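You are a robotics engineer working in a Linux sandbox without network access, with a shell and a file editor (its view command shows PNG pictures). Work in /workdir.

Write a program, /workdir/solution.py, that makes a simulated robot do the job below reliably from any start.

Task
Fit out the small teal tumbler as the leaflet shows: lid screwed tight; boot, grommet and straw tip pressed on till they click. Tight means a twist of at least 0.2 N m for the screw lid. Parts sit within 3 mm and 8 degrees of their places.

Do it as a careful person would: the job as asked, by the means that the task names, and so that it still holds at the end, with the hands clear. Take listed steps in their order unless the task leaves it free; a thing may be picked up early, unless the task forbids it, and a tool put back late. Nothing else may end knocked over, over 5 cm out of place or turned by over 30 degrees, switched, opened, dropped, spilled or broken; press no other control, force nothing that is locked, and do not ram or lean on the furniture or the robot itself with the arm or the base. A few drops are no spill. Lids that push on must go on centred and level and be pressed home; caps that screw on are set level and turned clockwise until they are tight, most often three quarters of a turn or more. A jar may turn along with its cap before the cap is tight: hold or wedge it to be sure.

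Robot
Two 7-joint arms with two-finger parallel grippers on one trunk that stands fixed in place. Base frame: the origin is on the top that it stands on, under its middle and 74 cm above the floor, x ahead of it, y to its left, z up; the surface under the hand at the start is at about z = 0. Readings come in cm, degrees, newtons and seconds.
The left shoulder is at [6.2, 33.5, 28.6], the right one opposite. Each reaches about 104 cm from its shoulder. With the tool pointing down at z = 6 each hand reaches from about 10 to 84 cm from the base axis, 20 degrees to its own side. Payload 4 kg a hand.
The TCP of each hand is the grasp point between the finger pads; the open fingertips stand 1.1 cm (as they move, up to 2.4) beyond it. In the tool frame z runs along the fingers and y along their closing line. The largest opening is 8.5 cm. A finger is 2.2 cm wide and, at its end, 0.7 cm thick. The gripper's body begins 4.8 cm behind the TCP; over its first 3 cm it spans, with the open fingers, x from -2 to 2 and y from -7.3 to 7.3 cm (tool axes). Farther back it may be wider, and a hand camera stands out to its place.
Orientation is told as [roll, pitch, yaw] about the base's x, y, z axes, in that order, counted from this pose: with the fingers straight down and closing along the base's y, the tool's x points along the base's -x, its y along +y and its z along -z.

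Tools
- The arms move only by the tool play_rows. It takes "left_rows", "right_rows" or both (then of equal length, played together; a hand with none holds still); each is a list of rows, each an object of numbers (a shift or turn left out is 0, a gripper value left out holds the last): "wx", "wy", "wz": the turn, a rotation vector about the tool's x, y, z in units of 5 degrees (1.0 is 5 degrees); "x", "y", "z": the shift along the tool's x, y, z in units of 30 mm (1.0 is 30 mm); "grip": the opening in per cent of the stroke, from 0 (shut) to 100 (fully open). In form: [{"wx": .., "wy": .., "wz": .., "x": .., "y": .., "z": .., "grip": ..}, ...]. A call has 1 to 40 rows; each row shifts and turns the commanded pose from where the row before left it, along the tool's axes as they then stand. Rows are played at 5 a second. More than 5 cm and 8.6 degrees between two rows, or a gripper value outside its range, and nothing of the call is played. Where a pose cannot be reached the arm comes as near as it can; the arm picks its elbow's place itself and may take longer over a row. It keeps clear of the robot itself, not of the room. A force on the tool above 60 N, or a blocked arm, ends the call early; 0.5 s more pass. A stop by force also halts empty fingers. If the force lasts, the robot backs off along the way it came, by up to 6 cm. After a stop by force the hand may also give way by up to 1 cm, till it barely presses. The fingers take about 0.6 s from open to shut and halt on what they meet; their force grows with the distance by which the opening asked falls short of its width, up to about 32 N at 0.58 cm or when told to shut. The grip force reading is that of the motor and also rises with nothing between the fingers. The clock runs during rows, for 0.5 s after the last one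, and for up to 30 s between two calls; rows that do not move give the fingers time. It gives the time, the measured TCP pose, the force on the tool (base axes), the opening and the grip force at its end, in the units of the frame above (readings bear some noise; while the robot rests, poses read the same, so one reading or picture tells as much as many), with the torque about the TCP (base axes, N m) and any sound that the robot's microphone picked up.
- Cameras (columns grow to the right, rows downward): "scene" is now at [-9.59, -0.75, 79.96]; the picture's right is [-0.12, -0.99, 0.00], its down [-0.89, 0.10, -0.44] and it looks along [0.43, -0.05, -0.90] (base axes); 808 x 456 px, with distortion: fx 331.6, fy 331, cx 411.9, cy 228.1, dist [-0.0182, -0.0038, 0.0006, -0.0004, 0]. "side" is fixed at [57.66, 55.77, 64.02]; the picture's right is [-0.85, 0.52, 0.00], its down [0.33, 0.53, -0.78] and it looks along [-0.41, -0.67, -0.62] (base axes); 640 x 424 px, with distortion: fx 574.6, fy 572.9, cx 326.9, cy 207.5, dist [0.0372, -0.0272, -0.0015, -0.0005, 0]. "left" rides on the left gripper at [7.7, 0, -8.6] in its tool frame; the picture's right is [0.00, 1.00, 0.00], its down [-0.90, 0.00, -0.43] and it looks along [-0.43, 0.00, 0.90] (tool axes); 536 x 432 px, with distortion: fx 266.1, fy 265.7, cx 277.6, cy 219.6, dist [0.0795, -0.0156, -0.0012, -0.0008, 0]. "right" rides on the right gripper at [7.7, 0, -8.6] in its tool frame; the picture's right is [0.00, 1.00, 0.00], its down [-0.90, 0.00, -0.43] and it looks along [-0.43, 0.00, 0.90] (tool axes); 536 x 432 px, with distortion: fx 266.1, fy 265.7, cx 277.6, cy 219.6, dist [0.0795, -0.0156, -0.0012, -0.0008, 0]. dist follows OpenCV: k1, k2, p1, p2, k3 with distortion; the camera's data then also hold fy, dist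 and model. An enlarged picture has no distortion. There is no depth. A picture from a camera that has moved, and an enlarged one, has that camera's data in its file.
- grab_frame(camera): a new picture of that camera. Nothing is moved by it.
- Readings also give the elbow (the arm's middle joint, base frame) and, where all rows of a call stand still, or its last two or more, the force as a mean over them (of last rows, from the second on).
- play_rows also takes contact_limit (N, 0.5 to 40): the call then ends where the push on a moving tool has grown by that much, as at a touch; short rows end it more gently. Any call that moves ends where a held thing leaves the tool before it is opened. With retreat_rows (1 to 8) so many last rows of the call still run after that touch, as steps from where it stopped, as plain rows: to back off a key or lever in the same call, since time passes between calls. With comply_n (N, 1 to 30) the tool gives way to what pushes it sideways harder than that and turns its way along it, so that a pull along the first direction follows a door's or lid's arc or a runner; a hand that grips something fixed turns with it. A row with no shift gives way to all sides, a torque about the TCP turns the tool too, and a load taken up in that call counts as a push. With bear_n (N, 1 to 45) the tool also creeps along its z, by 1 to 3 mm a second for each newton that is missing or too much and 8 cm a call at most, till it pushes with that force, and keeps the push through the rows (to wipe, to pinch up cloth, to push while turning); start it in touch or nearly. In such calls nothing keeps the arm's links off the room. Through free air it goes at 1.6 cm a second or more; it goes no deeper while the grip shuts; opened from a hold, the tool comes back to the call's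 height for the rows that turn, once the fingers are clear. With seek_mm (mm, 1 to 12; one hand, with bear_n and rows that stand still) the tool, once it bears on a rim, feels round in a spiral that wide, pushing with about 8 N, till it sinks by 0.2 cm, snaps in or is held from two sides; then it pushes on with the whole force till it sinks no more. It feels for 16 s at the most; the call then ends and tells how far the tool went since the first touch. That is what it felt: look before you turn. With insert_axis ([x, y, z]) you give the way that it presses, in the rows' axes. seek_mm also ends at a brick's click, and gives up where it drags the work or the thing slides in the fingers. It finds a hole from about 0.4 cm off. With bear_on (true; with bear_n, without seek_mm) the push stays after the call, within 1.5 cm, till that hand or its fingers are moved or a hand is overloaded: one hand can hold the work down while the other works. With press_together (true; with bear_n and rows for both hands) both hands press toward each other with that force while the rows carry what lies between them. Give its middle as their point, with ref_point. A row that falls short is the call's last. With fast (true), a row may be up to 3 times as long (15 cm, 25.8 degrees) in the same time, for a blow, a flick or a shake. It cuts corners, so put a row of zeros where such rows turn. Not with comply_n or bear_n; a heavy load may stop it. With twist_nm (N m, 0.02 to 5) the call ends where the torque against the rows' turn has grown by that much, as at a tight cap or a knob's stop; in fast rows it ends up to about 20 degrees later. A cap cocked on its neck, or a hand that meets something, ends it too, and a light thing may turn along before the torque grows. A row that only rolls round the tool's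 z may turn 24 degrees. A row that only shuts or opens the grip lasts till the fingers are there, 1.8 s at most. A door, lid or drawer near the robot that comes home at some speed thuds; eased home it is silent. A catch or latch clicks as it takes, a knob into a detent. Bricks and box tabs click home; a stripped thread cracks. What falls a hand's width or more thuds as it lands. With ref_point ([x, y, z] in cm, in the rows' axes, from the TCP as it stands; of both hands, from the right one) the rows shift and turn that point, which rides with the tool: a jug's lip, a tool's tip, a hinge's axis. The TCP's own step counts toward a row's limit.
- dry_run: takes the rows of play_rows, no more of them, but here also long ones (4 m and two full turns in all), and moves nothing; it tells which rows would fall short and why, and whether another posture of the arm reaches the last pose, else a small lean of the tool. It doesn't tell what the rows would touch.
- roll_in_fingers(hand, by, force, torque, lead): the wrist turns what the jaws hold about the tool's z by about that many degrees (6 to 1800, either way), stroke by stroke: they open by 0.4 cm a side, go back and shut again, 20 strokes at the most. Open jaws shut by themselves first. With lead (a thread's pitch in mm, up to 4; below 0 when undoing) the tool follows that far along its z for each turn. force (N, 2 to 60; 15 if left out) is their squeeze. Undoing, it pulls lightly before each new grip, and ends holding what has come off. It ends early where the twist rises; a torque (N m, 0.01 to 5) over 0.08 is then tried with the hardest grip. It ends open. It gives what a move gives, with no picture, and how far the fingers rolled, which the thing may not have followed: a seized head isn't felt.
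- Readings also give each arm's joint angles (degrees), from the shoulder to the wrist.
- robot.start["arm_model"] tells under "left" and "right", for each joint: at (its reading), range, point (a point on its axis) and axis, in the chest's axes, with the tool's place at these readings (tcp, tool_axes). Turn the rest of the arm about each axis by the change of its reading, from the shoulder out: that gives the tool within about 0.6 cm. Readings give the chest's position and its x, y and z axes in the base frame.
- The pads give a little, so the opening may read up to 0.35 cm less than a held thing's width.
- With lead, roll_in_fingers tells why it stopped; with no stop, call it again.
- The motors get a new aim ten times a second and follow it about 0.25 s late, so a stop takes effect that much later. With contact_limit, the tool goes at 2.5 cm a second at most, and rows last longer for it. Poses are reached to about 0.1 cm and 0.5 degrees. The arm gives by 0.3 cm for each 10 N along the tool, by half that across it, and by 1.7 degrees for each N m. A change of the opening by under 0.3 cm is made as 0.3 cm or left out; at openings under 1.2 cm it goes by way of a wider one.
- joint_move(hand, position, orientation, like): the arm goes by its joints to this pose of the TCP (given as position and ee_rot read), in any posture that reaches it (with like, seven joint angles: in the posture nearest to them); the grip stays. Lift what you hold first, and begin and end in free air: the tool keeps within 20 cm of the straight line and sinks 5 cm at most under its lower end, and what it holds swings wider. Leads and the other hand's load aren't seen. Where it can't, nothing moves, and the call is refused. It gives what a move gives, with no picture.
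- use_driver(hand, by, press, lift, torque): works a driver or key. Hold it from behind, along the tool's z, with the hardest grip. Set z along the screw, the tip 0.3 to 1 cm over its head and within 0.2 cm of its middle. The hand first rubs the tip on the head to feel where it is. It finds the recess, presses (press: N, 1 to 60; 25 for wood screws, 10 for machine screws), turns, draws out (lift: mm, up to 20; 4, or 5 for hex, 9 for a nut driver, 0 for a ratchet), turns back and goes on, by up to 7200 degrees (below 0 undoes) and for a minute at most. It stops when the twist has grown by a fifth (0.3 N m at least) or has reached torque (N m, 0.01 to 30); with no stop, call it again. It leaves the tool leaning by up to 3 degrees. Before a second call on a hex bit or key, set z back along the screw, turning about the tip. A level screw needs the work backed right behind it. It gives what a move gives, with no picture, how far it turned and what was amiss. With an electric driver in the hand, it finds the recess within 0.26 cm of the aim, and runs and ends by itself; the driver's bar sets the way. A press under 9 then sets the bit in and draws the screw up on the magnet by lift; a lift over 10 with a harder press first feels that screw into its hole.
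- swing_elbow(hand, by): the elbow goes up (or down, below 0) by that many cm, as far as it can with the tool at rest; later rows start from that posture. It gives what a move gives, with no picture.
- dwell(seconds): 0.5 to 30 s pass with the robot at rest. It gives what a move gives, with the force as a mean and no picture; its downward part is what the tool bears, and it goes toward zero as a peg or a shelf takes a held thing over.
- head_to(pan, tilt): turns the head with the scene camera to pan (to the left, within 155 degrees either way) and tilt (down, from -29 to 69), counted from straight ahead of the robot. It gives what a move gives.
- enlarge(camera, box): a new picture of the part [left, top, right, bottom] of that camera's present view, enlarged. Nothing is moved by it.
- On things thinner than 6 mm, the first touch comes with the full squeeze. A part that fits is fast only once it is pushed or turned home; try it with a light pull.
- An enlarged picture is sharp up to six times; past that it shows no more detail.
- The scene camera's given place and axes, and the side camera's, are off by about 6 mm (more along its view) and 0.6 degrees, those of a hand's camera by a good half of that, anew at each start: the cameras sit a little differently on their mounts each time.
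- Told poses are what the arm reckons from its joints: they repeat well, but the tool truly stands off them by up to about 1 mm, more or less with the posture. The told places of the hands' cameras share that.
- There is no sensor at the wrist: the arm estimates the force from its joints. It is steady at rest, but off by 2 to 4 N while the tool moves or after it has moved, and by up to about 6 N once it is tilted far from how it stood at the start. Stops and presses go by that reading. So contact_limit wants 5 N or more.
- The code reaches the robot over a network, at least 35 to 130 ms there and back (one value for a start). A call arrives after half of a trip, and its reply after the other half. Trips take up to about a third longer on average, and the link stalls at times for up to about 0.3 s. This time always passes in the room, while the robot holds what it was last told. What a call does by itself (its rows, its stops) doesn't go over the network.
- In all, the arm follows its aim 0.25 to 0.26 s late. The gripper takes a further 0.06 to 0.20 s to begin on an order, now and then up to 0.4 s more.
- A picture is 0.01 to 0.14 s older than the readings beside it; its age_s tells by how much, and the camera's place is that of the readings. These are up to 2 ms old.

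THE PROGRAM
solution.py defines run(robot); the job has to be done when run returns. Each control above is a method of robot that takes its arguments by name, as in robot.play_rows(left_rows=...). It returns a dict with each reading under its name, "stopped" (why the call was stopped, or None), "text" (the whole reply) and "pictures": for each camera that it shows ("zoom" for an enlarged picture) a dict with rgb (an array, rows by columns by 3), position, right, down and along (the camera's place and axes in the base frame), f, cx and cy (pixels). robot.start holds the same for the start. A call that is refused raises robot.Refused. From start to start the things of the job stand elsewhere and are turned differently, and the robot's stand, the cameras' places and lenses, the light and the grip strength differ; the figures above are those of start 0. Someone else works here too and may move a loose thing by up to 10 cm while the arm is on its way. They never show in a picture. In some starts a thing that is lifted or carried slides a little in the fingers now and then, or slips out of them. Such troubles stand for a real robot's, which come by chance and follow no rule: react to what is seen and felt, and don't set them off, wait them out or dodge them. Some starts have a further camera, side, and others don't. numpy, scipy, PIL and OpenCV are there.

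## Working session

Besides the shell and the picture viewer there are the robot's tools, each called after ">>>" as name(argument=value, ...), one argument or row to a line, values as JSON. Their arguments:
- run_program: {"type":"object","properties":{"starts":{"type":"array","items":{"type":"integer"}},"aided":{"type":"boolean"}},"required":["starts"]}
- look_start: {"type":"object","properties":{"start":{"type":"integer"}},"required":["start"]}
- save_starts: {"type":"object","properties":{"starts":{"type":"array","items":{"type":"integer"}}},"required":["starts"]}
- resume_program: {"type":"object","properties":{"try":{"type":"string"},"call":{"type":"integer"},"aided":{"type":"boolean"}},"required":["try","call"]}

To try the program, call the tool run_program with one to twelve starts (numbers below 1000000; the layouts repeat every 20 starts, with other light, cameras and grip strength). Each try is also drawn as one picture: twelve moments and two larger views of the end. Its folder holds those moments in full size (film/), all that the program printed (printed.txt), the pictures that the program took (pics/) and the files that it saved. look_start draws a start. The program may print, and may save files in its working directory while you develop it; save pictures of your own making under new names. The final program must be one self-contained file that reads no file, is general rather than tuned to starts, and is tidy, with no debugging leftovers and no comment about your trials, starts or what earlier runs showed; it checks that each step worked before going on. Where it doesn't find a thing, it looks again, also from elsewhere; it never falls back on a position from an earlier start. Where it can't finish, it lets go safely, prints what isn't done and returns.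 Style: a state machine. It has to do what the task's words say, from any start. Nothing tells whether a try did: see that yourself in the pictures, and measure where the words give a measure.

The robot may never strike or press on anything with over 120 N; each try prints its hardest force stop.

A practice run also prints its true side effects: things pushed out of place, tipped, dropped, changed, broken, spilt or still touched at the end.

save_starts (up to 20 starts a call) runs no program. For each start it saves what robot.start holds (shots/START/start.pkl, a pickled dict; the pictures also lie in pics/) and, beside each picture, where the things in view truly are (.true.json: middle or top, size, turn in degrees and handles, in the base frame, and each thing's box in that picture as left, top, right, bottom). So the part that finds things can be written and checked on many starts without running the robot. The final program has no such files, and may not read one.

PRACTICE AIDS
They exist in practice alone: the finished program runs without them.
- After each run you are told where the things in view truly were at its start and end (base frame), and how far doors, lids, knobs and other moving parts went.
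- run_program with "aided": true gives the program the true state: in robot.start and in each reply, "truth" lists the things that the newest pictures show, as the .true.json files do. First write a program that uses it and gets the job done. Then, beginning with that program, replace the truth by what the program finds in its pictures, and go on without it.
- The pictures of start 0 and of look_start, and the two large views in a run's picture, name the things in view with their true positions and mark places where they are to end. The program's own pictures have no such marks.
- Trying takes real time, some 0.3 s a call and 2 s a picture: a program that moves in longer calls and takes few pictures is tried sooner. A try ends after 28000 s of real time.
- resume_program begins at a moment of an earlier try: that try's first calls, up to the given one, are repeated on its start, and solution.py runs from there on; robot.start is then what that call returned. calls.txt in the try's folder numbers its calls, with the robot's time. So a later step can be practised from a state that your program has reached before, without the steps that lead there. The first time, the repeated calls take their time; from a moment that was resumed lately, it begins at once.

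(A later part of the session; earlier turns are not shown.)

>>> run_program(
  starts=[763,764,765,766,767,768,769,770,771,772,773,774],
)

```text
start 763: the program ran to its end; ended at 755 s after 452 calls; force stops 0; side effects: none; picture: runs/073_start763/film.png
truly, at the start (base frame, cm): silicone boot middle [18.8, -4.2, 1.3], turned -89.0 degrees; ring handle middle [20.4, 12.2, 5.9], turned -86.0 degrees; seal ring middle [20.2, 22.1, 2.9], turned -86.0 degrees; drinking straw middle [28.6, -28.1, 9.1], turned -106.0 degrees; daisy topper middle [19.2, -20.8, 3.2], turned -106.0 degrees; small teal tumbler middle [35.3, 10.7, 4.6], turned -6.0 degrees; screw lid middle [36.0, -15.6, 2.2], turned -9.0 degrees; straw grommet middle [20.7, -15.5, 2.0], turned -106.0 degrees; straw tip middle [17.7, -26.1, 3.9], turned -106.0 degrees; tumbler leaflet middle [51.0, -2.0, 13.3], turned -92.0 degrees; mica tub middle [56.5, -67.0, 3.5], turned -74.0 degrees; lid parts board middle [25.0, -22.5, 1.7], turned -106.0 degrees
truly, at the end (base frame, cm): silicone boot middle [19.4, -4.5, 1.3], turned -139.0 degrees; ring handle middle [18.0, -4.7, 8.4], turned -171.0 degrees; seal ring middle [19.4, -4.4, 12.9], turned -77.0 degrees; drinking straw middle [19.4, -4.5, 10.1], turned -119.0 degrees; daisy topper middle [19.4, -4.5, 15.3], turned 128.0 degrees; small teal tumbler middle [19.4, -4.5, 6.8], turned 180.0 degrees; screw lid middle [19.4, -4.5, 12.8], turned -71.0 degrees; straw grommet middle [19.4, -4.5, 14.0], turned -150.0 degrees; straw tip middle [19.4, -4.5, 19.4], turned -158.0 degrees
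daisy: the tumbler is not where it was
The tumbler is fitted out.

start 764: the program ran to its end; ended at 693 s after 438 calls; force stops 0; side effects: none; picture: runs/073_start764/film.png
truly, at the start (base frame, cm): silicone boot middle [24.0, -10.6, 1.3], turned -70.0 degrees; ring handle middle [23.5, 5.2, 5.9], turned -87.0 degrees; seal ring middle [23.5, 15.1, 2.9], turned -87.0 degrees; drinking straw middle [34.9, -33.8, 9.1], turned -85.0 degrees; daisy topper middle [23.6, -30.3, 3.2], turned -85.0 degrees; small teal tumbler middle [32.6, 11.7, 4.6], turned -78.0 degrees; screw lid middle [31.8, -19.7, 2.4], turned 68.0 degrees; straw grommet middle [25.7, -19.9, 0.8], turned -159.0 degrees; straw tip middle [24.0, -35.8, 3.9], turned -85.0 degrees; tumbler leaflet middle [53.2, -10.1, 13.3], turned -91.0 degrees; cup parts board middle [29.3, 9.1, 4.6], turned -87.0 degrees; lid parts board middle [29.6, -29.8, 1.7], turned -85.0 degrees; mica tub middle [61.5, -72.0, 3.5], turned -74.0 degrees
truly, at the end (base frame, cm): silicone boot middle [24.5, -11.3, 1.3], turned -115.0 degrees; ring handle middle [23.3, -12.0, 8.4], turned -151.0 degrees; seal ring middle [24.5, -11.3, 12.9], turned -162.0 degrees; drinking straw middle [24.5, -11.2, 10.1], turned -66.0 degrees; daisy topper middle [24.6, -11.3, 15.3], turned -93.0 degrees; small teal tumbler middle [24.5, -11.3, 6.8], turned -178.0 degrees; screw lid middle [24.5, -11.3, 12.8], turned -143.0 degrees; straw grommet middle [24.5, -11.3, 14.0], turned -142.0 degrees; straw tip middle [24.5, -11.3, 19.3], turned -44.0 degrees
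The tumbler is fitted out.

start 765: the program ran to its end; ended at 701 s after 426 calls; force stops 0; side effects: none; picture: runs/073_start765/film.png
truly, at the start (base frame, cm): silicone boot middle [23.6, -3.1, 1.3], turned -78.0 degrees; ring handle middle [22.9, 13.4, 5.9], turned -89.0 degrees; seal ring middle [23.1, 23.3, 2.9], turned -89.0 degrees; drinking straw middle [32.5, -26.0, 9.1], turned -98.0 degrees; daisy topper middle [22.2, -20.0, 3.2], turned -98.0 degrees; small teal tumbler middle [32.0, 22.1, 4.6], turned -40.0 degrees; screw lid middle [34.2, -13.4, 2.8], turned 58.0 degrees; straw grommet middle [23.0, -14.5, 2.0], turned -98.0 degrees; straw tip middle [21.4, -25.4, 3.9], turned -98.0 degrees; tumbler leaflet middle [53.7, -3.3, 13.3], turned -85.0 degrees; mica tub middle [61.5, -62.0, 3.5], turned -74.0 degrees; cup parts board middle [28.8, 17.2, 4.6], turned -89.0 degrees; lid parts board middle [28.2, -20.8, 1.7], turned -98.0 degrees
truly, at the end (base frame, cm): silicone boot middle [23.6, -3.0, 1.3], turned -121.0 degrees; ring handle middle [22.4, -3.8, 8.4], turned -148.0 degrees; seal ring middle [23.6, -3.0, 12.9], turned -76.0 degrees; drinking straw middle [23.7, -3.0, 10.1], turned -2.0 degrees; daisy topper middle [23.6, -3.0, 15.3], turned -87.0 degrees; small teal tumbler middle [23.6, -3.0, 6.8], turned 101.0 degrees; screw lid middle [23.6, -3.0, 12.8], turned -8.0 degrees; straw grommet middle [23.6, -3.0, 14.0], turned -78.0 degrees; straw tip middle [23.6, -3.0, 19.3], turned -62.0 degrees
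The tumbler is fitted out.

start 766: the program ran to its end; ended at 759 s after 467 calls; force stops 0; side effects: none; picture: runs/073_start766/film.png
truly, at the start (base frame, cm): silicone boot middle [21.7, -7.6, 1.3], turned -69.0 degrees; ring handle middle [23.1, 10.5, 5.9], turned -80.0 degrees; seal ring middle [21.9, 20.4, 2.9], turned -80.0 degrees; drinking straw middle [33.7, -30.0, 9.1], turned -89.0 degrees; daisy topper middle [22.6, -25.8, 3.2], turned -89.0 degrees; small teal tumbler middle [33.4, 12.0, 4.6], turned 23.0 degrees; screw lid middle [30.1, -22.4, 2.8], turned -62.0 degrees; straw grommet middle [22.4, -20.3, 2.0], turned -89.0 degrees; straw tip middle [22.7, -31.3, 3.9], turned -89.0 degrees; tumbler leaflet middle [52.8, -10.6, 13.3], turned -90.0 degrees; mica tub middle [61.5, -67.0, 3.5], turned -75.0 degrees; cup parts board middle [28.4, 15.2, 4.6], turned -80.0 degrees; lid parts board middle [28.6, -25.6, 1.7], turned -89.0 degrees
truly, at the end (base frame, cm): silicone boot middle [21.5, -7.8, 1.3], turned -109.0 degrees; ring handle middle [20.3, -8.6, 8.4], turned -149.0 degrees; seal ring middle [21.5, -7.8, 12.9], turned -68.0 degrees; drinking straw middle [21.5, -7.8, 10.1], turned -29.0 degrees; daisy topper middle [21.5, -7.8, 15.3], turned -88.0 degrees; small teal tumbler middle [21.5, -7.8, 6.8], turned -172.0 degrees; screw lid middle [21.5, -7.8, 12.8], turned 165.0 degrees; straw grommet middle [21.5, -7.8, 14.0], turned -90.0 degrees; straw tip middle [21.5, -7.8, 19.3], turned -123.0 degrees
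The tumbler is fitted out.

start 767: the program ran to its end; ended at 716 s after 434 calls; force stops 0; side effects: none; picture: runs/073_start767/film.png
truly, at the start (base frame, cm): silicone boot middle [21.5, -4.1, 1.3], turned -84.0 degrees; ring handle middle [23.2, 8.9, 5.9], turned -87.0 degrees; seal ring middle [23.2, 18.9, 2.9], turned -87.0 degrees; drinking straw middle [34.7, -29.7, 9.1], turned -88.0 degrees; daisy topper middle [23.5, -25.7, 3.2], turned -88.0 degrees; small teal tumbler middle [32.5, 17.9, 4.6], turned -16.0 degrees; screw lid middle [31.5, -20.5, 2.8], turned 105.0 degrees; straw grommet middle [23.3, -20.2, 2.0], turned -88.0 degrees; straw tip middle [23.7, -31.2, 3.9], turned -88.0 degrees; tumbler leaflet middle [54.4, -15.0, 13.3], turned -96.0 degrees; cup parts board middle [29.0, 12.9, 4.6], turned -87.0 degrees; lid parts board middle [29.5, -25.4, 1.7], turned -88.0 degrees; mica tub middle [61.5, -67.0, 3.5], turned -74.0 degrees
truly, at the end (base frame, cm): silicone boot middle [21.5, -4.2, 1.3], turned -130.0 degrees; ring handle middle [20.1, -4.6, 8.4], turned -166.0 degrees; seal ring middle [21.5, -4.2, 12.9], turned -160.0 degrees; drinking straw middle [21.5, -4.2, 10.1], turned -89.0 degrees; daisy topper middle [21.5, -4.2, 15.3], turned -105.0 degrees; small teal tumbler middle [21.5, -4.2, 6.8], turned 0.0 degrees; screw lid middle [21.5, -4.2, 12.8], turned 30.0 degrees; straw grommet middle [21.5, -4.2, 14.0], turned -90.0 degrees; straw tip middle [21.5, -4.2, 19.3], turned -138.0 degrees
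The tumbler is fitted out.

start 768: the program ran to its end; ended at 726 s after 441 calls; force stops 0; side effects: none; picture: runs/073_start768/film.png
truly, at the start (base frame, cm): silicone boot middle [22.8, 0.7, 1.3], turned -91.0 degrees; ring handle middle [22.0, 18.0, 5.9], turned -97.0 degrees; seal ring middle [23.7, 27.8, 2.9], turned -97.0 degrees; drinking straw middle [31.3, -25.0, 9.1], turned -95.0 degrees; daisy topper middle [20.7, -19.6, 3.2], turned -95.0 degrees; small teal tumbler middle [37.3, 25.8, 4.6], turned -107.0 degrees; screw lid middle [33.7, -20.4, 2.8], turned 173.0 degrees; straw grommet middle [22.6, -9.8, 1.0], turned -62.0 degrees; straw tip middle [20.2, -25.1, 3.9], turned -95.0 degrees; tumbler leaflet middle [53.1, -4.5, 13.3], turned -88.0 degrees; lid parts board middle [26.7, -20.1, 1.7], turned -95.0 degrees; cup parts board middle [28.4, 20.9, 4.6], turned -97.0 degrees; mica tub middle [61.5, -62.0, 3.5], turned -74.0 degrees
truly, at the end (base frame, cm): silicone boot middle [28.6, 2.2, 1.3], turned -151.0 degrees; ring handle middle [27.2, 1.8, 8.4], turned -164.0 degrees; seal ring middle [28.5, 2.2, 12.9], turned 159.0 degrees; drinking straw middle [28.6, 2.2, 10.1], turned -46.0 degrees; daisy topper middle [28.6, 2.2, 15.3], turned -43.0 degrees; small teal tumbler middle [28.6, 2.2, 6.8], turned 14.0 degrees; screw lid middle [28.6, 2.2, 12.8], turned 85.0 degrees; straw grommet middle [28.6, 2.2, 14.0], turned -16.0 degrees; straw tip middle [28.6, 2.2, 19.4], turned -139.0 degrees
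The tumbler is fitted out.

start 769: the program ran to its end; ended at 873 s after 539 calls; force stops 0; side effects: none; picture: runs/073_start769/film.png
truly, at the start (base frame, cm): silicone boot middle [26.7, -0.7, 1.3], turned -74.0 degrees; ring handle middle [26.1, 17.6, 5.9], turned -97.0 degrees; seal ring middle [27.8, 27.4, 2.9], turned -97.0 degrees; drinking straw middle [35.9, -26.9, 9.1], turned -101.0 degrees; daisy topper middle [25.9, -20.5, 3.2], turned -101.0 degrees; small teal tumbler middle [37.3, 16.2, 4.6], turned -46.0 degrees; screw lid middle [40.2, -20.8, 2.8], turned 122.0 degrees; straw grommet middle [26.9, -15.1, 2.0], turned -101.0 degrees; straw tip middle [24.9, -25.9, 3.9], turned -101.0 degrees; tumbler leaflet middle [61.5, 12.9, 13.3], turned -92.0 degrees; lid parts board middle [31.8, -21.6, 1.7], turned -101.0 degrees; cup parts board middle [32.5, 20.5, 4.6], turned -97.0 degrees; mica tub middle [66.5, -62.0, 3.5], turned -74.0 degrees
truly, at the end (base frame, cm): silicone boot middle [27.0, -0.4, 1.3], turned -123.0 degrees; ring handle middle [25.7, -0.7, 8.4], turned -167.0 degrees; seal ring middle [27.0, -0.4, 12.9], turned -112.0 degrees; drinking straw middle [27.0, -0.4, 10.1], turned -1.0 degrees; daisy topper middle [27.1, -0.4, 15.3], turned -46.0 degrees; small teal tumbler middle [27.0, -0.4, 6.8], turned -167.0 degrees; screw lid middle [27.0, -0.4, 12.8], turned 65.0 degrees; straw grommet middle [27.0, -0.4, 14.0], turned -100.0 degrees; straw tip middle [27.0, -0.4, 19.3], turned -153.0 degrees
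daisy: the left hand fell short: stopped in row 5 (left hand): the held thing left the tool; the commanded pose is now the measured one
daisy: no petal points along the handle
daisy: no petal points along the handle
The tumbler is fitted out.

start 770: the program ran to its end; ended at 703 s after 435 calls; force stops 0; side effects: none; picture: runs/073_start770/film.png
truly, at the start (base frame, cm): silicone boot middle [26.8, -1.9, 1.3], turned -110.0 degrees; ring handle middle [27.4, 15.8, 5.9], turned -73.0 degrees; seal ring middle [25.0, 25.5, 2.9], turned -73.0 degrees; drinking straw middle [34.9, -27.5, 9.1], turned -104.0 degrees; daisy topper middle [25.3, -20.5, 3.2], turned -104.0 degrees; small teal tumbler middle [34.7, 22.2, 4.6], turned -177.0 degrees; screw lid middle [35.1, -17.4, 2.8], turned 74.0 degrees; straw grommet middle [26.6, -15.1, 2.0], turned -104.0 degrees; straw tip middle [24.0, -25.8, 3.9], turned -104.0 degrees; tumbler leaflet middle [59.3, -9.8, 13.3], turned -83.0 degrees; cup parts board middle [32.0, 21.1, 4.6], turned -73.0 degrees; lid parts board middle [31.1, -21.9, 1.7], turned -104.0 degrees
truly, at the end (base frame, cm): silicone boot middle [32.2, -1.3, 1.3], turned -156.0 degrees; ring handle middle [30.8, -1.7, 8.4], turned -163.0 degrees; seal ring middle [32.2, -1.3, 12.9], turned -100.0 degrees; drinking straw middle [32.2, -1.2, 10.1], turned -43.0 degrees; daisy topper middle [32.2, -1.3, 15.3], turned -102.0 degrees; small teal tumbler middle [32.2, -1.3, 6.8], turned 166.0 degrees; screw lid middle [32.2, -1.3, 12.8], turned -74.0 degrees; straw grommet middle [32.2, -1.3, 14.0], turned -89.0 degrees; straw tip middle [32.2, -1.4, 19.3], turned -118.0 degrees
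boot: it lies elsewhere
The tumbler is fitted out.

start 771: the program ran to its end; ended at 905 s after 522 calls; force stops 0; side effects: none; picture: runs/073_start771/film.png
truly, at the start (base frame, cm): silicone boot middle [23.2, -6.4, 1.3], turned -63.0 degrees; ring handle middle [24.9, 8.0, 5.9], turned -79.0 degrees; seal ring middle [23.6, 17.8, 2.9], turned -79.0 degrees; drinking straw middle [30.2, -31.5, 9.1], turned -100.0 degrees; daisy topper middle [20.1, -25.3, 3.2], turned -100.0 degrees; small teal tumbler middle [36.8, 21.1, 4.6], turned -108.0 degrees; screw lid middle [33.9, -19.6, 2.8], turned -175.0 degrees; straw grommet middle [24.1, -15.6, 0.9], turned -32.0 degrees; straw tip middle [19.2, -30.7, 3.9], turned -100.0 degrees; tumbler leaflet middle [56.6, -5.5, 13.3], turned -91.0 degrees; mica tub middle [61.5, -67.0, 3.5], turned -75.0 degrees; cup parts board middle [30.2, 12.7, 4.6], turned -79.0 degrees
truly, at the end (base frame, cm): silicone boot middle [30.3, -3.9, 1.3], turned -126.0 degrees; ring handle middle [28.8, -4.3, 8.4], turned -165.0 degrees; seal ring middle [30.3, -3.9, 12.9], turned -93.0 degrees; drinking straw middle [30.3, -4.0, 10.1], turned -53.0 degrees; daisy topper middle [30.3, -3.9, 15.3], turned -106.0 degrees; small teal tumbler middle [30.3, -3.9, 6.8], turned -152.0 degrees; screw lid middle [30.3, -3.9, 12.8], turned 53.0 degrees; straw grommet middle [30.3, -3.9, 14.0], turned -15.0 degrees; straw tip middle [30.2, -3.9, 19.3], turned -118.0 degrees
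grommet: it has moved
The tumbler is fitted out.

start 772: the program ran to its end; ended at 689 s after 422 calls; force stops 0; side effects: none; picture: runs/073_start772/film.png
truly, at the start (base frame, cm): silicone boot middle [24.6, -0.7, 1.3], turned -91.0 degrees; ring handle middle [27.2, 12.4, 5.9], turned -65.0 degrees; seal ring middle [23.4, 21.6, 2.9], turned -65.0 degrees; drinking straw middle [29.2, -25.1, 9.1], turned -116.0 degrees; daisy topper middle [21.3, -16.2, 3.2], turned -116.0 degrees; small teal tumbler middle [35.5, 13.7, 4.6], turned -55.0 degrees; screw lid middle [35.2, -19.8, 2.8], turned -122.0 degrees; straw grommet middle [31.1, -9.8, 0.9], turned 31.0 degrees; straw tip middle [18.8, -21.1, 3.9], turned -116.0 degrees; tumbler leaflet middle [56.8, -0.9, 13.3], turned -91.0 degrees; mica tub middle [61.5, -62.0, 3.5], turned -74.0 degrees; cup parts board middle [31.1, 18.3, 4.6], turned -65.0 degrees; lid parts board middle [26.7, -18.8, 1.7], turned -116.0 degrees
truly, at the end (base frame, cm): silicone boot middle [24.7, -0.9, 1.3], turned -136.0 degrees; ring handle middle [23.2, -1.4, 8.4], turned -164.0 degrees; seal ring middle [24.7, -1.0, 12.9], turned -63.0 degrees; drinking straw middle [24.8, -0.9, 10.1], turned -42.0 degrees; daisy topper middle [24.7, -1.0, 15.3], turned -104.0 degrees; small teal tumbler middle [24.7, -0.9, 6.8], turned -164.0 degrees; screw lid middle [24.7, -0.9, 12.8], turned 147.0 degrees; straw grommet middle [24.7, -0.9, 14.0], turned 92.0 degrees; straw tip middle [24.7, -1.0, 19.3], turned -156.0 degrees
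The tumbler is fitted out.

start 773: the program ran to its end; ended at 719 s after 436 calls; force stops 0; side effects: none; picture: runs/073_start773/film.png
truly, at the start (base frame, cm): silicone boot middle [23.0, -0.5, 1.3], turned -86.0 degrees; ring handle middle [25.4, 15.0, 5.9], turned -98.0 degrees; seal ring middle [27.3, 24.8, 2.9], turned -98.0 degrees; drinking straw middle [29.9, -26.1, 9.1], turned -106.0 degrees; daisy topper middle [20.6, -18.6, 3.2], turned -106.0 degrees; small teal tumbler middle [34.5, 16.4, 4.6], turned 143.0 degrees; screw lid middle [35.3, -20.7, 2.8], turned 114.0 degrees; straw grommet middle [22.1, -13.4, 2.0], turned -106.0 degrees; straw tip middle [19.0, -23.9, 3.9], turned -106.0 degrees; tumbler leaflet middle [55.6, 1.3, 13.3], turned -89.0 degrees; cup parts board middle [31.9, 17.8, 4.6], turned -98.0 degrees; lid parts board middle [26.3, -20.3, 1.7], turned -106.0 degrees
truly, at the end (base frame, cm): silicone boot middle [23.5, -0.3, 1.3], turned -134.0 degrees; ring handle middle [22.1, -0.6, 8.4], turned -166.0 degrees; seal ring middle [23.5, -0.3, 12.9], turned -100.0 degrees; drinking straw middle [23.6, -0.3, 10.1], turned -120.0 degrees; daisy topper middle [23.5, -0.3, 15.3], turned -105.0 degrees; small teal tumbler middle [23.5, -0.3, 6.8], turned 132.0 degrees; screw lid middle [23.5, -0.3, 12.8], turned 39.0 degrees; straw grommet middle [23.5, -0.3, 14.0], turned -92.0 degrees; straw tip middle [23.6, -0.3, 19.4], turned -122.0 degrees
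The tumbler is fitted out.

start 774: the program ran to its end; ended at 751 s after 453 calls; force stops 0; side effects: none; picture: runs/073_start774/film.png
truly, at the start (base frame, cm): silicone boot middle [17.1, 11.8, 1.3], turned -70.0 degrees; ring handle middle [18.1, 27.8, 5.9], turned -90.0 degrees; seal ring middle [18.6, 37.7, 2.9], turned -90.0 degrees; drinking straw middle [26.0, -14.2, 9.1], turned -106.0 degrees; daisy topper middle [16.7, -6.8, 3.2], turned -106.0 degrees; small teal tumbler middle [31.1, 26.4, 4.6], turned -61.0 degrees; screw lid middle [30.0, -8.8, 2.8], turned -33.0 degrees; straw grommet middle [18.2, -1.5, 2.0], turned -106.0 degrees; straw tip middle [15.1, -12.1, 3.9], turned -106.0 degrees; tumbler leaflet middle [50.3, 10.4, 13.3], turned -88.0 degrees; lid parts board middle [22.4, -8.5, 1.7], turned -106.0 degrees; mica tub middle [57.5, 65.0, 3.5], turned -104.0 degrees; mica tub middle [55.5, 73.0, 3.5], turned -106.0 degrees; cup parts board middle [24.1, 31.4, 4.6], turned -90.0 degrees
truly, at the end (base frame, cm): silicone boot middle [17.0, 11.8, 1.3], turned -110.0 degrees; ring handle middle [15.8, 11.0, 8.4], turned -147.0 degrees; seal ring middle [17.0, 11.9, 12.9], turned -74.0 degrees; drinking straw middle [17.0, 11.8, 10.1], turned -87.0 degrees; daisy topper middle [16.9, 11.9, 15.3], turned -146.0 degrees; small teal tumbler middle [17.0, 11.8, 6.8], turned 3.0 degrees; screw lid middle [17.0, 11.8, 12.8], turned -179.0 degrees; straw grommet middle [17.0, 11.8, 14.0], turned -168.0 degrees; straw tip middle [17.0, 11.8, 19.4], turned -165.0 degrees
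The tumbler is fitted out.
```

View /workdir/runs/073_start769/film.png

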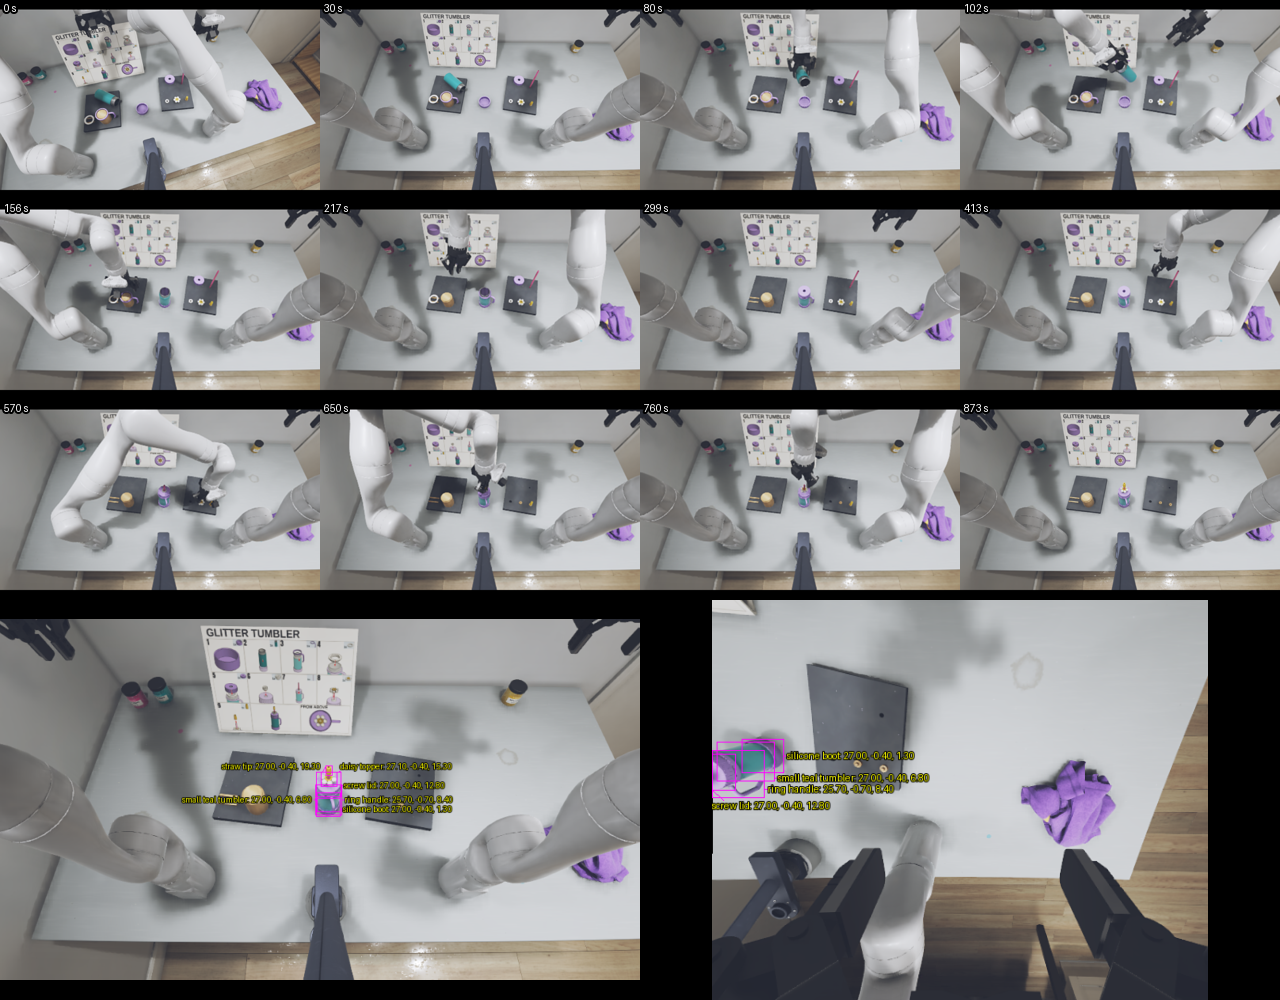

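```bash
cd /workdir && cat src/00_head.py src/70_job.py | head -420
```

```text
"""Fits out the teal tumbler as its leaflet shows."""
import contextlib
import copy
import enum
import functools
import itertools
import warnings
from types import SimpleNamespace

import cv2
import numpy as np
from numpy.linalg import inv, norm
from scipy.sparse.csgraph import dijkstra
from scipy.spatial import cKDTree
from scipy.spatial.transform import Rotation


class Trouble(Exception):
    """A step went wrong and has to be begun anew."""


SETBACKS = (Trouble, ValueError)        # the latter where a search or a plan has nothing to choose from


# --------------------------------------------------------------------------- the job

State = enum.Enum('State', 'PREPARE SURVEY SEARCH NEXT INSPECT SWEEP PICK HAND_OVER LINE_UP '
                           'INSERT PRESS STRAIGHTEN RUN_DOWN TIGHTEN CHECK STRIP LAY_DOWN RECOVER FINISH GIVE_UP END')
HEAD_PANS = (0, 0, 12, -12)
SEARCH_SPOTS = [(x, y, 0) for x in (18, 38) for y in range(-45, 46, 15)]        # y from between the boards
NOOKS = [(0, y, 0) for y in (-48, -16, 16, 48)]                                 # beside the robot's stand
PATIENCE = 24               # troubles with one part before the job is given up
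LID_START = 0.45            # how far above its place the lid sits on the thread's start
PECKS = [(0, 0), (-.14, 0), (.14, 0), (0, .14), (0, -.14)]      # tried in turn where a part catches
TWISTS = (0.3, 0.45)        # N m, with a margin over the 0.2 that the lid needs


class Job:
    """The state machine. Each state is a method that returns the next state."""

    def __init__(self, robot):
        self.link, self.room = Link(robot), Room()
        self.arms = [Arm(self.link, side, self.room) for side in SIDES]
        self.arms[0].other, self.arms[1].other = self.arms[::-1]
        self.state = State.PREPARE
        self.scene_error = np.eye(4)        # how the scene camera truly sits
        self.part = self.room.parts[0]      # the part in work ...
        self.arm = self.arms[0]             # ... and the arm that works on it
        self.place = np.eye(4)              # where the lined-up part is to go
        self.entry = 0.                     # how far above that it enters, and ...
        self.mouth = np.zeros(2)            # ... how far aside
        self.catches = self.pinches = 0
        self.stripping = False              # do parts have to come off, as the straw stands on its head?
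        self.unsure = False                 # has one look shown a fault that a second has to confirm?
        self.clicks = 0                     # clicks heard before this part came near its place
        self.tight = False
        self.doubts = []                    # the ways of taking the part that have been tried
        self.spots = []                     # where a search has yet to look

    def run(self):
        while self.state is not State.END:
            for arm in self.arms:
                arm.whim = min(self.part.troubles, 4.)
            try:
                self.state = getattr(self, self.state.name.lower())()
            except SETBACKS as trouble:
                self.complain(trouble)
                self.state = State.RECOVER
            if self.part.troubles > PATIENCE and self.state not in (State.FINISH, State.END):
                self.state = State.GIVE_UP
        left = [part.name for part in self.room.parts if not part.fitted]
        print('Not done: ' + ', '.join(left) if left else 'The tumbler is fitted out.')

    def complain(self, trouble):
        print(f'{self.part.name}: {trouble}')
        self.part.troubles += 1

    # ---- getting to know the table

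    def prepare(self):
        for arm in self.arms:
            arm.rest()
        for arm in self.arms:
            arm.calibrate()
        return State.SURVEY

    def survey(self):
        """Finds what is missing with the scene camera."""
        room = self.room
        for arm in self.arms:
            arm.rest()
        self.link.call('head_to', pan=HEAD_PANS[self.part.troubles % len(HEAD_PANS)], tilt=64)
        scene = Camera(self.link, 'scene')
        scene.error = self.scene_error
        whole = scene.look(scene.first_place, [(10, 55, 0), (10, -55, 0), (80, 0, 32)], 6.)
        known = room.fixtures_stand(whole)
        if not known:
            room.find_boards(whole)
        boards = sorted(room.boards, key=lambda board: -board.pose[1, 3])
        close = [arm.look(around(board.middle(), 15.)) for arm, board in zip(self.arms, boards)]
        if not known:
            for board, view in zip(boards, close):
                room.measure_board(board, view)
            room.complete(whole)
        scene.error = self.scene_error = inv(scene.first_place) @ whole.camera
        half = np.array([(10, 21, 2), (29, -9, 2), (29, 51, 2), (43, 21, 19)])
        views = [scene.look(scene.first_place, half * (1, sign, 1), 6.) for sign in SIDES.values()]
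        boot = room.named['boot']
        if room.fitted() and not room.find_cup(views):
            if room.stack() != [boot]:
                raise Trouble('the tumbler is not seen standing')
            boot.fitted = False
        if room.stack() == [boot]:
            boot.fitted = self.boot_is_ready(slack=1.5)
        taken = room.stack() + [arm.part for arm in self.arms] + [part for part in room.mistakes if part.pose is None]
        room.survey(views, close, [part for part in room.parts if part not in taken])
        return State.NEXT

    def lost(self):
        """The parts that have to be found now: the one in work, and tall ones that an arm might hit."""
        held = [arm.part for arm in self.arms]
        return [part for part in self.room.parts
                if part.pose is None and part not in held and (part is self.part or part.top > 10)]

    def search(self):
        """Looks for a lost part from above, all over the table, with the hand cameras."""
        room, part = self.room, self.lost()[0]
        if not self.spots:
            spots = [*SEARCH_SPOTS + room.middle() * (0, 1, 0), *np.array(NOOKS)] + [part.foot] * int(part.foot.any())
            self.spots = sorted(spots, key=lambda spot: norm(spot - part.foot))
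        while self.spots:
            spot = self.spots.pop(0)
            arm = self.look_down(spot, (21., 25., 30.))
            fit = self.sight(arm, part, arm.look(around(spot, 14.)))
            if fit:
                room.note(part, room.settled(part, fit))
                return State.NEXT
        room.mistakes.clear()
        if part is self.part:
            self.suspect_on_cup()
        raise Trouble(f'the {part.name} is nowhere to be seen')

    def sight(self, arm, part, view, near=None):
        """The part's fit in the hand camera's view, if it is there. An enlarged view has to bear out a small one."""
        fit = self.room.look_for(part, view, near, count=8)
        if fit and fit.merit > 0.3 and part.radius < 2.5:
            spot = part.middle(fit.pose)
            fit = self.room.look_for(part, arm.look(around(spot, 3.), 6.), (spot, 2.), count=10)
        return fit if fit and fit.merit > 0.42 else None

    def suspect_on_cup(self):
        """Has the part in work looked for on the tumbler, where it may have dropped."""
        if self.room.fitted():
            self.place, self.entry = socket(self.room, self.part)
            self.part.pose, self.room.placed = self.place.copy(), self.part

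    def look_down(self, point, heights, part=None):
        arm, joints, tool = plan_look(self.room, self.arms, point, heights, part)
        arm.other.rest()
        arm.travel(joints, tool)
        arm.grip(STROKE)
        return arm

    def next(self):
        left = [part for part in self.room.parts if not part.fitted]
        if not left:
            return State.FINISH
        if left[0] is not self.part:
            self.part, self.doubts = left[0], []
            self.catches = self.pinches = 0
        laden = [arm for arm in self.arms if arm.part]
        if laden:
            self.arm = arm = laden[0]
            goes_on = arm.part is self.part and arm.holds_well() and not self.stripping
            return State.LINE_UP if goes_on else State.LAY_DOWN
        if self.stripping:
            return State.STRIP
        if self.room.placed:
            return State.CHECK
        return State.SEARCH if self.lost() else State.INSPECT

    def inspect(self):
        """Measures from above how the part lies."""
        room, part = self.room, self.part
        middle = part.middle()
        self.arm = arm = self.look_down(np.r_[middle[:2], part.heights(part.pose).max()], (7.5, 11., 16.), part)
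        wide = arm.look(around(middle, part.radius + 7))
        room.review(wide, middle, [part])
        fit = self.sight(arm, part, wide, (middle, 2 + part.radius / 2)) or self.sight(arm, part, wide, (middle, 13.))
        if not fit:
            room.mistakes.setdefault(part, []).append(middle)
            part.pose = None
            raise Trouble('it is not where it was seen')
        room.note(part, room.settled(part, fit))
        if norm(part.middle() - middle) > 3:
            self.complain('it lies elsewhere')
            return State.INSPECT
        self.spots = []
        part.mark(part.pose)
        if part.name == 'boot' and self.boot_is_ready():
            part.pose, part.fitted = upright(part.pose, 0.), True
            return State.NEXT
        return State.PICK

    def boot_is_ready(self, slack=0.5):
        """Does the boot stand on the table, with room to work all round?"""
        boot = self.room.named['boot']
        x, y, z = spot = boot.pose[:3, 3]
        if between(boot.pose[:3, 2], UP) > 5 or abs(z) > 0.5:
            return False
        here, best = self.room.crowding(np.array([spot, socket(self.room, boot)[0][:3, 3]]), 3., [boot])
        return 15 < x < 42 and abs(y) < 31 and here < best + slack

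    # ---- taking a part

    def pick(self):
        room, part = self.room, self.part
        way = plan_pick(room, self.arms, part, self.doubts)
        if way is None:
            self.complain('no hand can take it where it lies')
            return State.CHECK if room.placed else State.SWEEP
        self.doubts.append(way)
        self.arm = arm = way.arm
        arm.other.rest()
        arm.grip(way.grasp.opening)
        arm.travel(way.joints, way.start)
        view = arm.look(around(carry(way.pose, part.hull), 1.))
        for slack in [at_rest(way.pose, .3)] * (not room.placed) + [(.3, .3, .3, 3., 3., 3.)]:
            fit = refit(part, way.pose, [view], slack, room.screens([part]), 2000, 0.3)
            if fit.merit > 0.4:
                break
        else:
            raise Trouble('it has moved')
        tool = fit.pose @ way.grip
        part.pose = fit.pose
        arm.move(tool @ shift(z=-norm(way.start[:3, 3] - tool[:3, 3])))
        arm.move(tool, step=0.5, contact_limit=7)
        arm.take(part, way.grasp, inv(arm.pose) @ fit.pose)
        lift = None if room.placed else self.way_out(arm)
        part.pose = room.placed = None
        if lift is not None:
            arm.move(shift(*lift) @ arm.aim, step=0.5, contact_limit=15)
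        elif not self.lift_off():
            return self.release()
        if not arm.holds():
            raise Trouble('it slipped out of the fingers')
        return State.NEXT if way.fits or self.stripping else State.HAND_OVER

    def sweep(self):
        """Pushes the part to a freer place with shut fingertips."""
        arm, joints, (above, behind, _, end, _) = plan_sweep(self.room, self.arms, self.part)
        arm.other.rest()
        arm.grip(0)
        arm.travel(joints, above)
        if not arm.feel(behind, 0.3):
            arm.feel(end, 0.4)
            self.part.pose = shift(*(arm.pose - behind)[:2, 3]) @ self.part.pose
            self.part.mark(self.part.pose)
        arm.glide(shift(z=3.) @ arm.aim)
        return State.INSPECT

    def way_out(self, arm):
        """The lift that keeps the part and the hand farthest from their neighbours."""
        lifts = np.concatenate([[4 * UP], spin(np.tile([1.5, 4.], (8, 1)), np.arange(8) * np.pi / 4)])
        if arm.part.in_holder():
            return lifts[0]
        steps = shift(*np.moveaxis(lifts[:, None] * np.array([.3, .6, 1.])[:, None], -1, 0))
        gaps = gap_to_solids(place_balls(steps @ arm.pose, arm.tool_balls()), self.room.solids([arm.part]))
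        return lifts[np.argmax(np.minimum(gaps, 1.).mean(1) + 0.1 * (lifts[:, 0] ** 2 + lifts[:, 1] ** 2 == 0))]

    def hand_over(self):
        """The other hand takes the part by its top."""
        giver, taker, part = self.arm, self.arm.other, self.part
        giver.see_hold(giver.look(giver.load_points()))
        plan = plan_meeting(self.room, giver, 5.)
        if plan is None:
            return State.LAY_DOWN
        giver.travel(plan.joints[giver], plan.poses[giver])
        taker.grip(plan.way.grasp.opening)
        taker.travel(plan.joints[taker], plan.poses[taker])
        if not giver.holds():
            raise Trouble('it slipped out of the fingers')
        giver.see_hold(taker.look(giver.load_points()), (.25, .25, .25))
        pose = giver.pose @ giver.hold @ plan.way.flip
        taker.move(pose @ plan.way.grip @ shift(z=-3))
        taker.move(pose @ plan.way.grip, step=0.5, contact_limit=8)
        taker.take(part, plan.way.grasp, inv(taker.pose) @ pose)
        self.arm = taker
        giver.let_go()
        giver.back_off(6)
        return State.LINE_UP

    # ---- putting it on

    def line_up(self):
        """Brings the part over its place, and corrects for what the camera shows."""
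        room, arm, part = self.room, self.arm, self.part
        arm.other.rest()
        self.place, self.entry = socket(room, part)
        hover, joints, cost = plan_place(room, arm, part, arm.grasp, arm.hold, self.place, self.entry)
        if not np.isfinite(cost) or between(arm.hold[:3, 2], -UP) > 40:
            return State.HAND_OVER
        self.place = self.place @ turn('z', azimuth((hover @ arm.hold)[:3, 0]))
        self.clicks = self.link.clicks
        arm.travel(joints, hover)
        self.mouth = np.zeros(2)
        near = HOVER if part.name in ('lid', 'daisy') else 1.2      # from closer by, these would hide their place
        for first, gap in ((True, HOVER), (False, near)):
            arm.move(self.tool_over(self.entry + gap))
            if not arm.holds():
                raise Trouble('it slipped out of the fingers')
            mouth = around(self.place[:3, 3] + (self.entry - 0.5) * UP, 3.8)
            whole = first or part.top < 5
            view = arm.look(np.r_[mouth, arm.load_points()] if whole else mouth, 5.)
            if whole:
                arm.see_hold(view)
            if room.fitted():
                self.see_place(view, arm.load(), 0.6 if first else 0.15)
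        return State.INSERT

    def tool_over(self, height):
        """The tool's pose that holds the part level at that height over its place."""
        hold = self.arm.hold
        aside = self.mouth * np.clip(height - self.entry + 2, 0, 1)
        return shift(*aside, height) @ self.place @ inv(levelled(hold, hold[:3, 3], 1.5))

    def see_cup(self, view, screens, slack):
        """Corrects the tumbler's place by a hand camera's view."""
        self.room.move_cup(self.room.cup_shift(view, screens, slack))
        self.place[:2, 3] = self.room.named['boot'].pose[:2, 3]

    def see_lean(self, view, parts, screens):
        """Measures how the straw, with the tip if that is among the parts, leans. Tells whether it is there."""
        axes = shift(*self.room.named['grommet'].middle())
        fit = Fit(figures(parts), np.eye(4), [view], axes,
                  (.02, .02, .01, 3., 3., 0.), screens + self.room.screens(parts)).search().polish()
        for part in parts if fit.score > 0.5 else ():
            part.pose = fit.pose @ part.pose
        return fit.score > 0.3 or fit.shown < 0.2

    def see_place(self, view, screens, slack):
        self.see_cup(view, screens, slack)
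        straw = self.room.named['straw']
        if straw.fitted:
            if not self.see_lean(view, [straw], screens):
                raise Trouble('the straw is not where it was')
            self.mouth = carry(straw.pose, straw.top * UP[None])[0, :2] - self.place[:2, 3]

    def height(self):
        """How far the held part is above its place."""
        return (self.arm.pose @ self.arm.hold)[2, 3] - self.place[2, 3]

    def clicked(self):
        return self.link.clicks > self.clicks

    def insert(self):
        """Lowers the part till it bears, and presses a push fit home."""
        arm, part = self.arm, self.part
        peck = shift(*arm.aim[:2, :2] @ PECKS[self.catches % len(PECKS)])
        aside = peck @ arm.poise(peck @ self.tool_over(self.entry + 0.4 + part.slant / 20), arm.hold[:3, 3])
        if part.slant:
            self.hook_over(aside)
        self.sink(aside)
        if not arm.holds():
            raise Trouble('it slipped out of the fingers')
        if self.height() < self.touch() + 0.35 and part.click is not None:
            self.push(arm, 27.)
        play = 1.5 if part.name == 'straw' else 0.35        # a slide of the straw along itself hardly shows
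        if not self.clicked() and self.height() > (self.touch() + play if part.click is None else 0.3):
            self.catches += 1
            self.complain('it catches on the way in')
            if self.lift_off():
                return State.LINE_UP if self.catches % len(PECKS) else State.LAY_DOWN
        return self.release()

    def touch(self):
        """How far above its place the part comes to bear before it is pressed or screwed home."""
        return LID_START if self.part.name == 'lid' else 0.5 if self.part.click is not None else 0.

    def sink(self, aside):
        """Lowers the part by feel. A wide one that rubs on the mouth is eased on with a light push."""
        arm, eases = self.arm, 3 * (self.part.name in ('tumbler', 'seal', 'lid'))
        for height, step in ((self.entry - 1., 0.2), (self.touch() + 0.7, 0.5), (-0.5, 0.2)):
            while not 0 <= height < 0.6 and height < self.height() and arm.feel(aside @ self.tool_over(height), step):
                eases -= 1
                if eases < 0 or self.height() < self.touch() + 0.35 or not arm.ease(9.):
                    return

    def lift_off(self):
        """Lifts the held part off the tumbler. If the tumbler comes along, it goes back; tells whether it is off."""
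        room, arm = self.room, self.arm
        down, rise = shift(z=arm.pose[2, 3] - arm.aim[2, 3]) @ arm.aim, self.entry + HOVER - self.height()
        arm.move(shift(z=rise) @ down, step=0.5, contact_limit=15)
        mouth = self.place[:3, 3] + self.entry * UP
        if not (room.fitted() and room.cup_has_risen(arm.look(around(mouth, 6.)), rise, arm.load())):
            return True
        self.complain('it holds fast to the tumbler')
        arm.feel(shift(z=-1.) @ down, 0.3)
        if self.part.click is not None:
            self.push(arm, 27.)
        return False

    def release(self):
        """Leaves the part on its place."""
        arm, part = self.arm, self.part
        part.pose = shift(*self.mouth * (part.name == 'tip'), self.touch() * (not self.clicked())) @ self.place
        self.room.placed = part if part.name != 'boot' else None
        arm.let_go(30.)
        arm.glide(shift(z=max(4., self.entry + 2) if part.top < 10 else 4.) @ arm.aim, step=1.)
        if self.room.placed:
            return State.CHECK
        part.troubles += 1          # the boot is moved about only so often
        return State.INSPECT

    def hook_over(self, aside):
        """Brings a ring down over the neck with one side low, so that it cannot catch on the rim."""
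        for height, ahead in ((0.8, 0.25), (0.05, 0.25), (0., -0.12), (-0.55, -0.12)):
            tool = aside @ self.tool_over(self.entry + height)
            ring = frame((tool @ self.arm.hold)[:3, 3], UP, tool[:3, 0])
            if self.arm.feel(ring @ shift(ahead) @ turn('y', self.part.slant) @ inv(ring) @ tool, 0.25):
```

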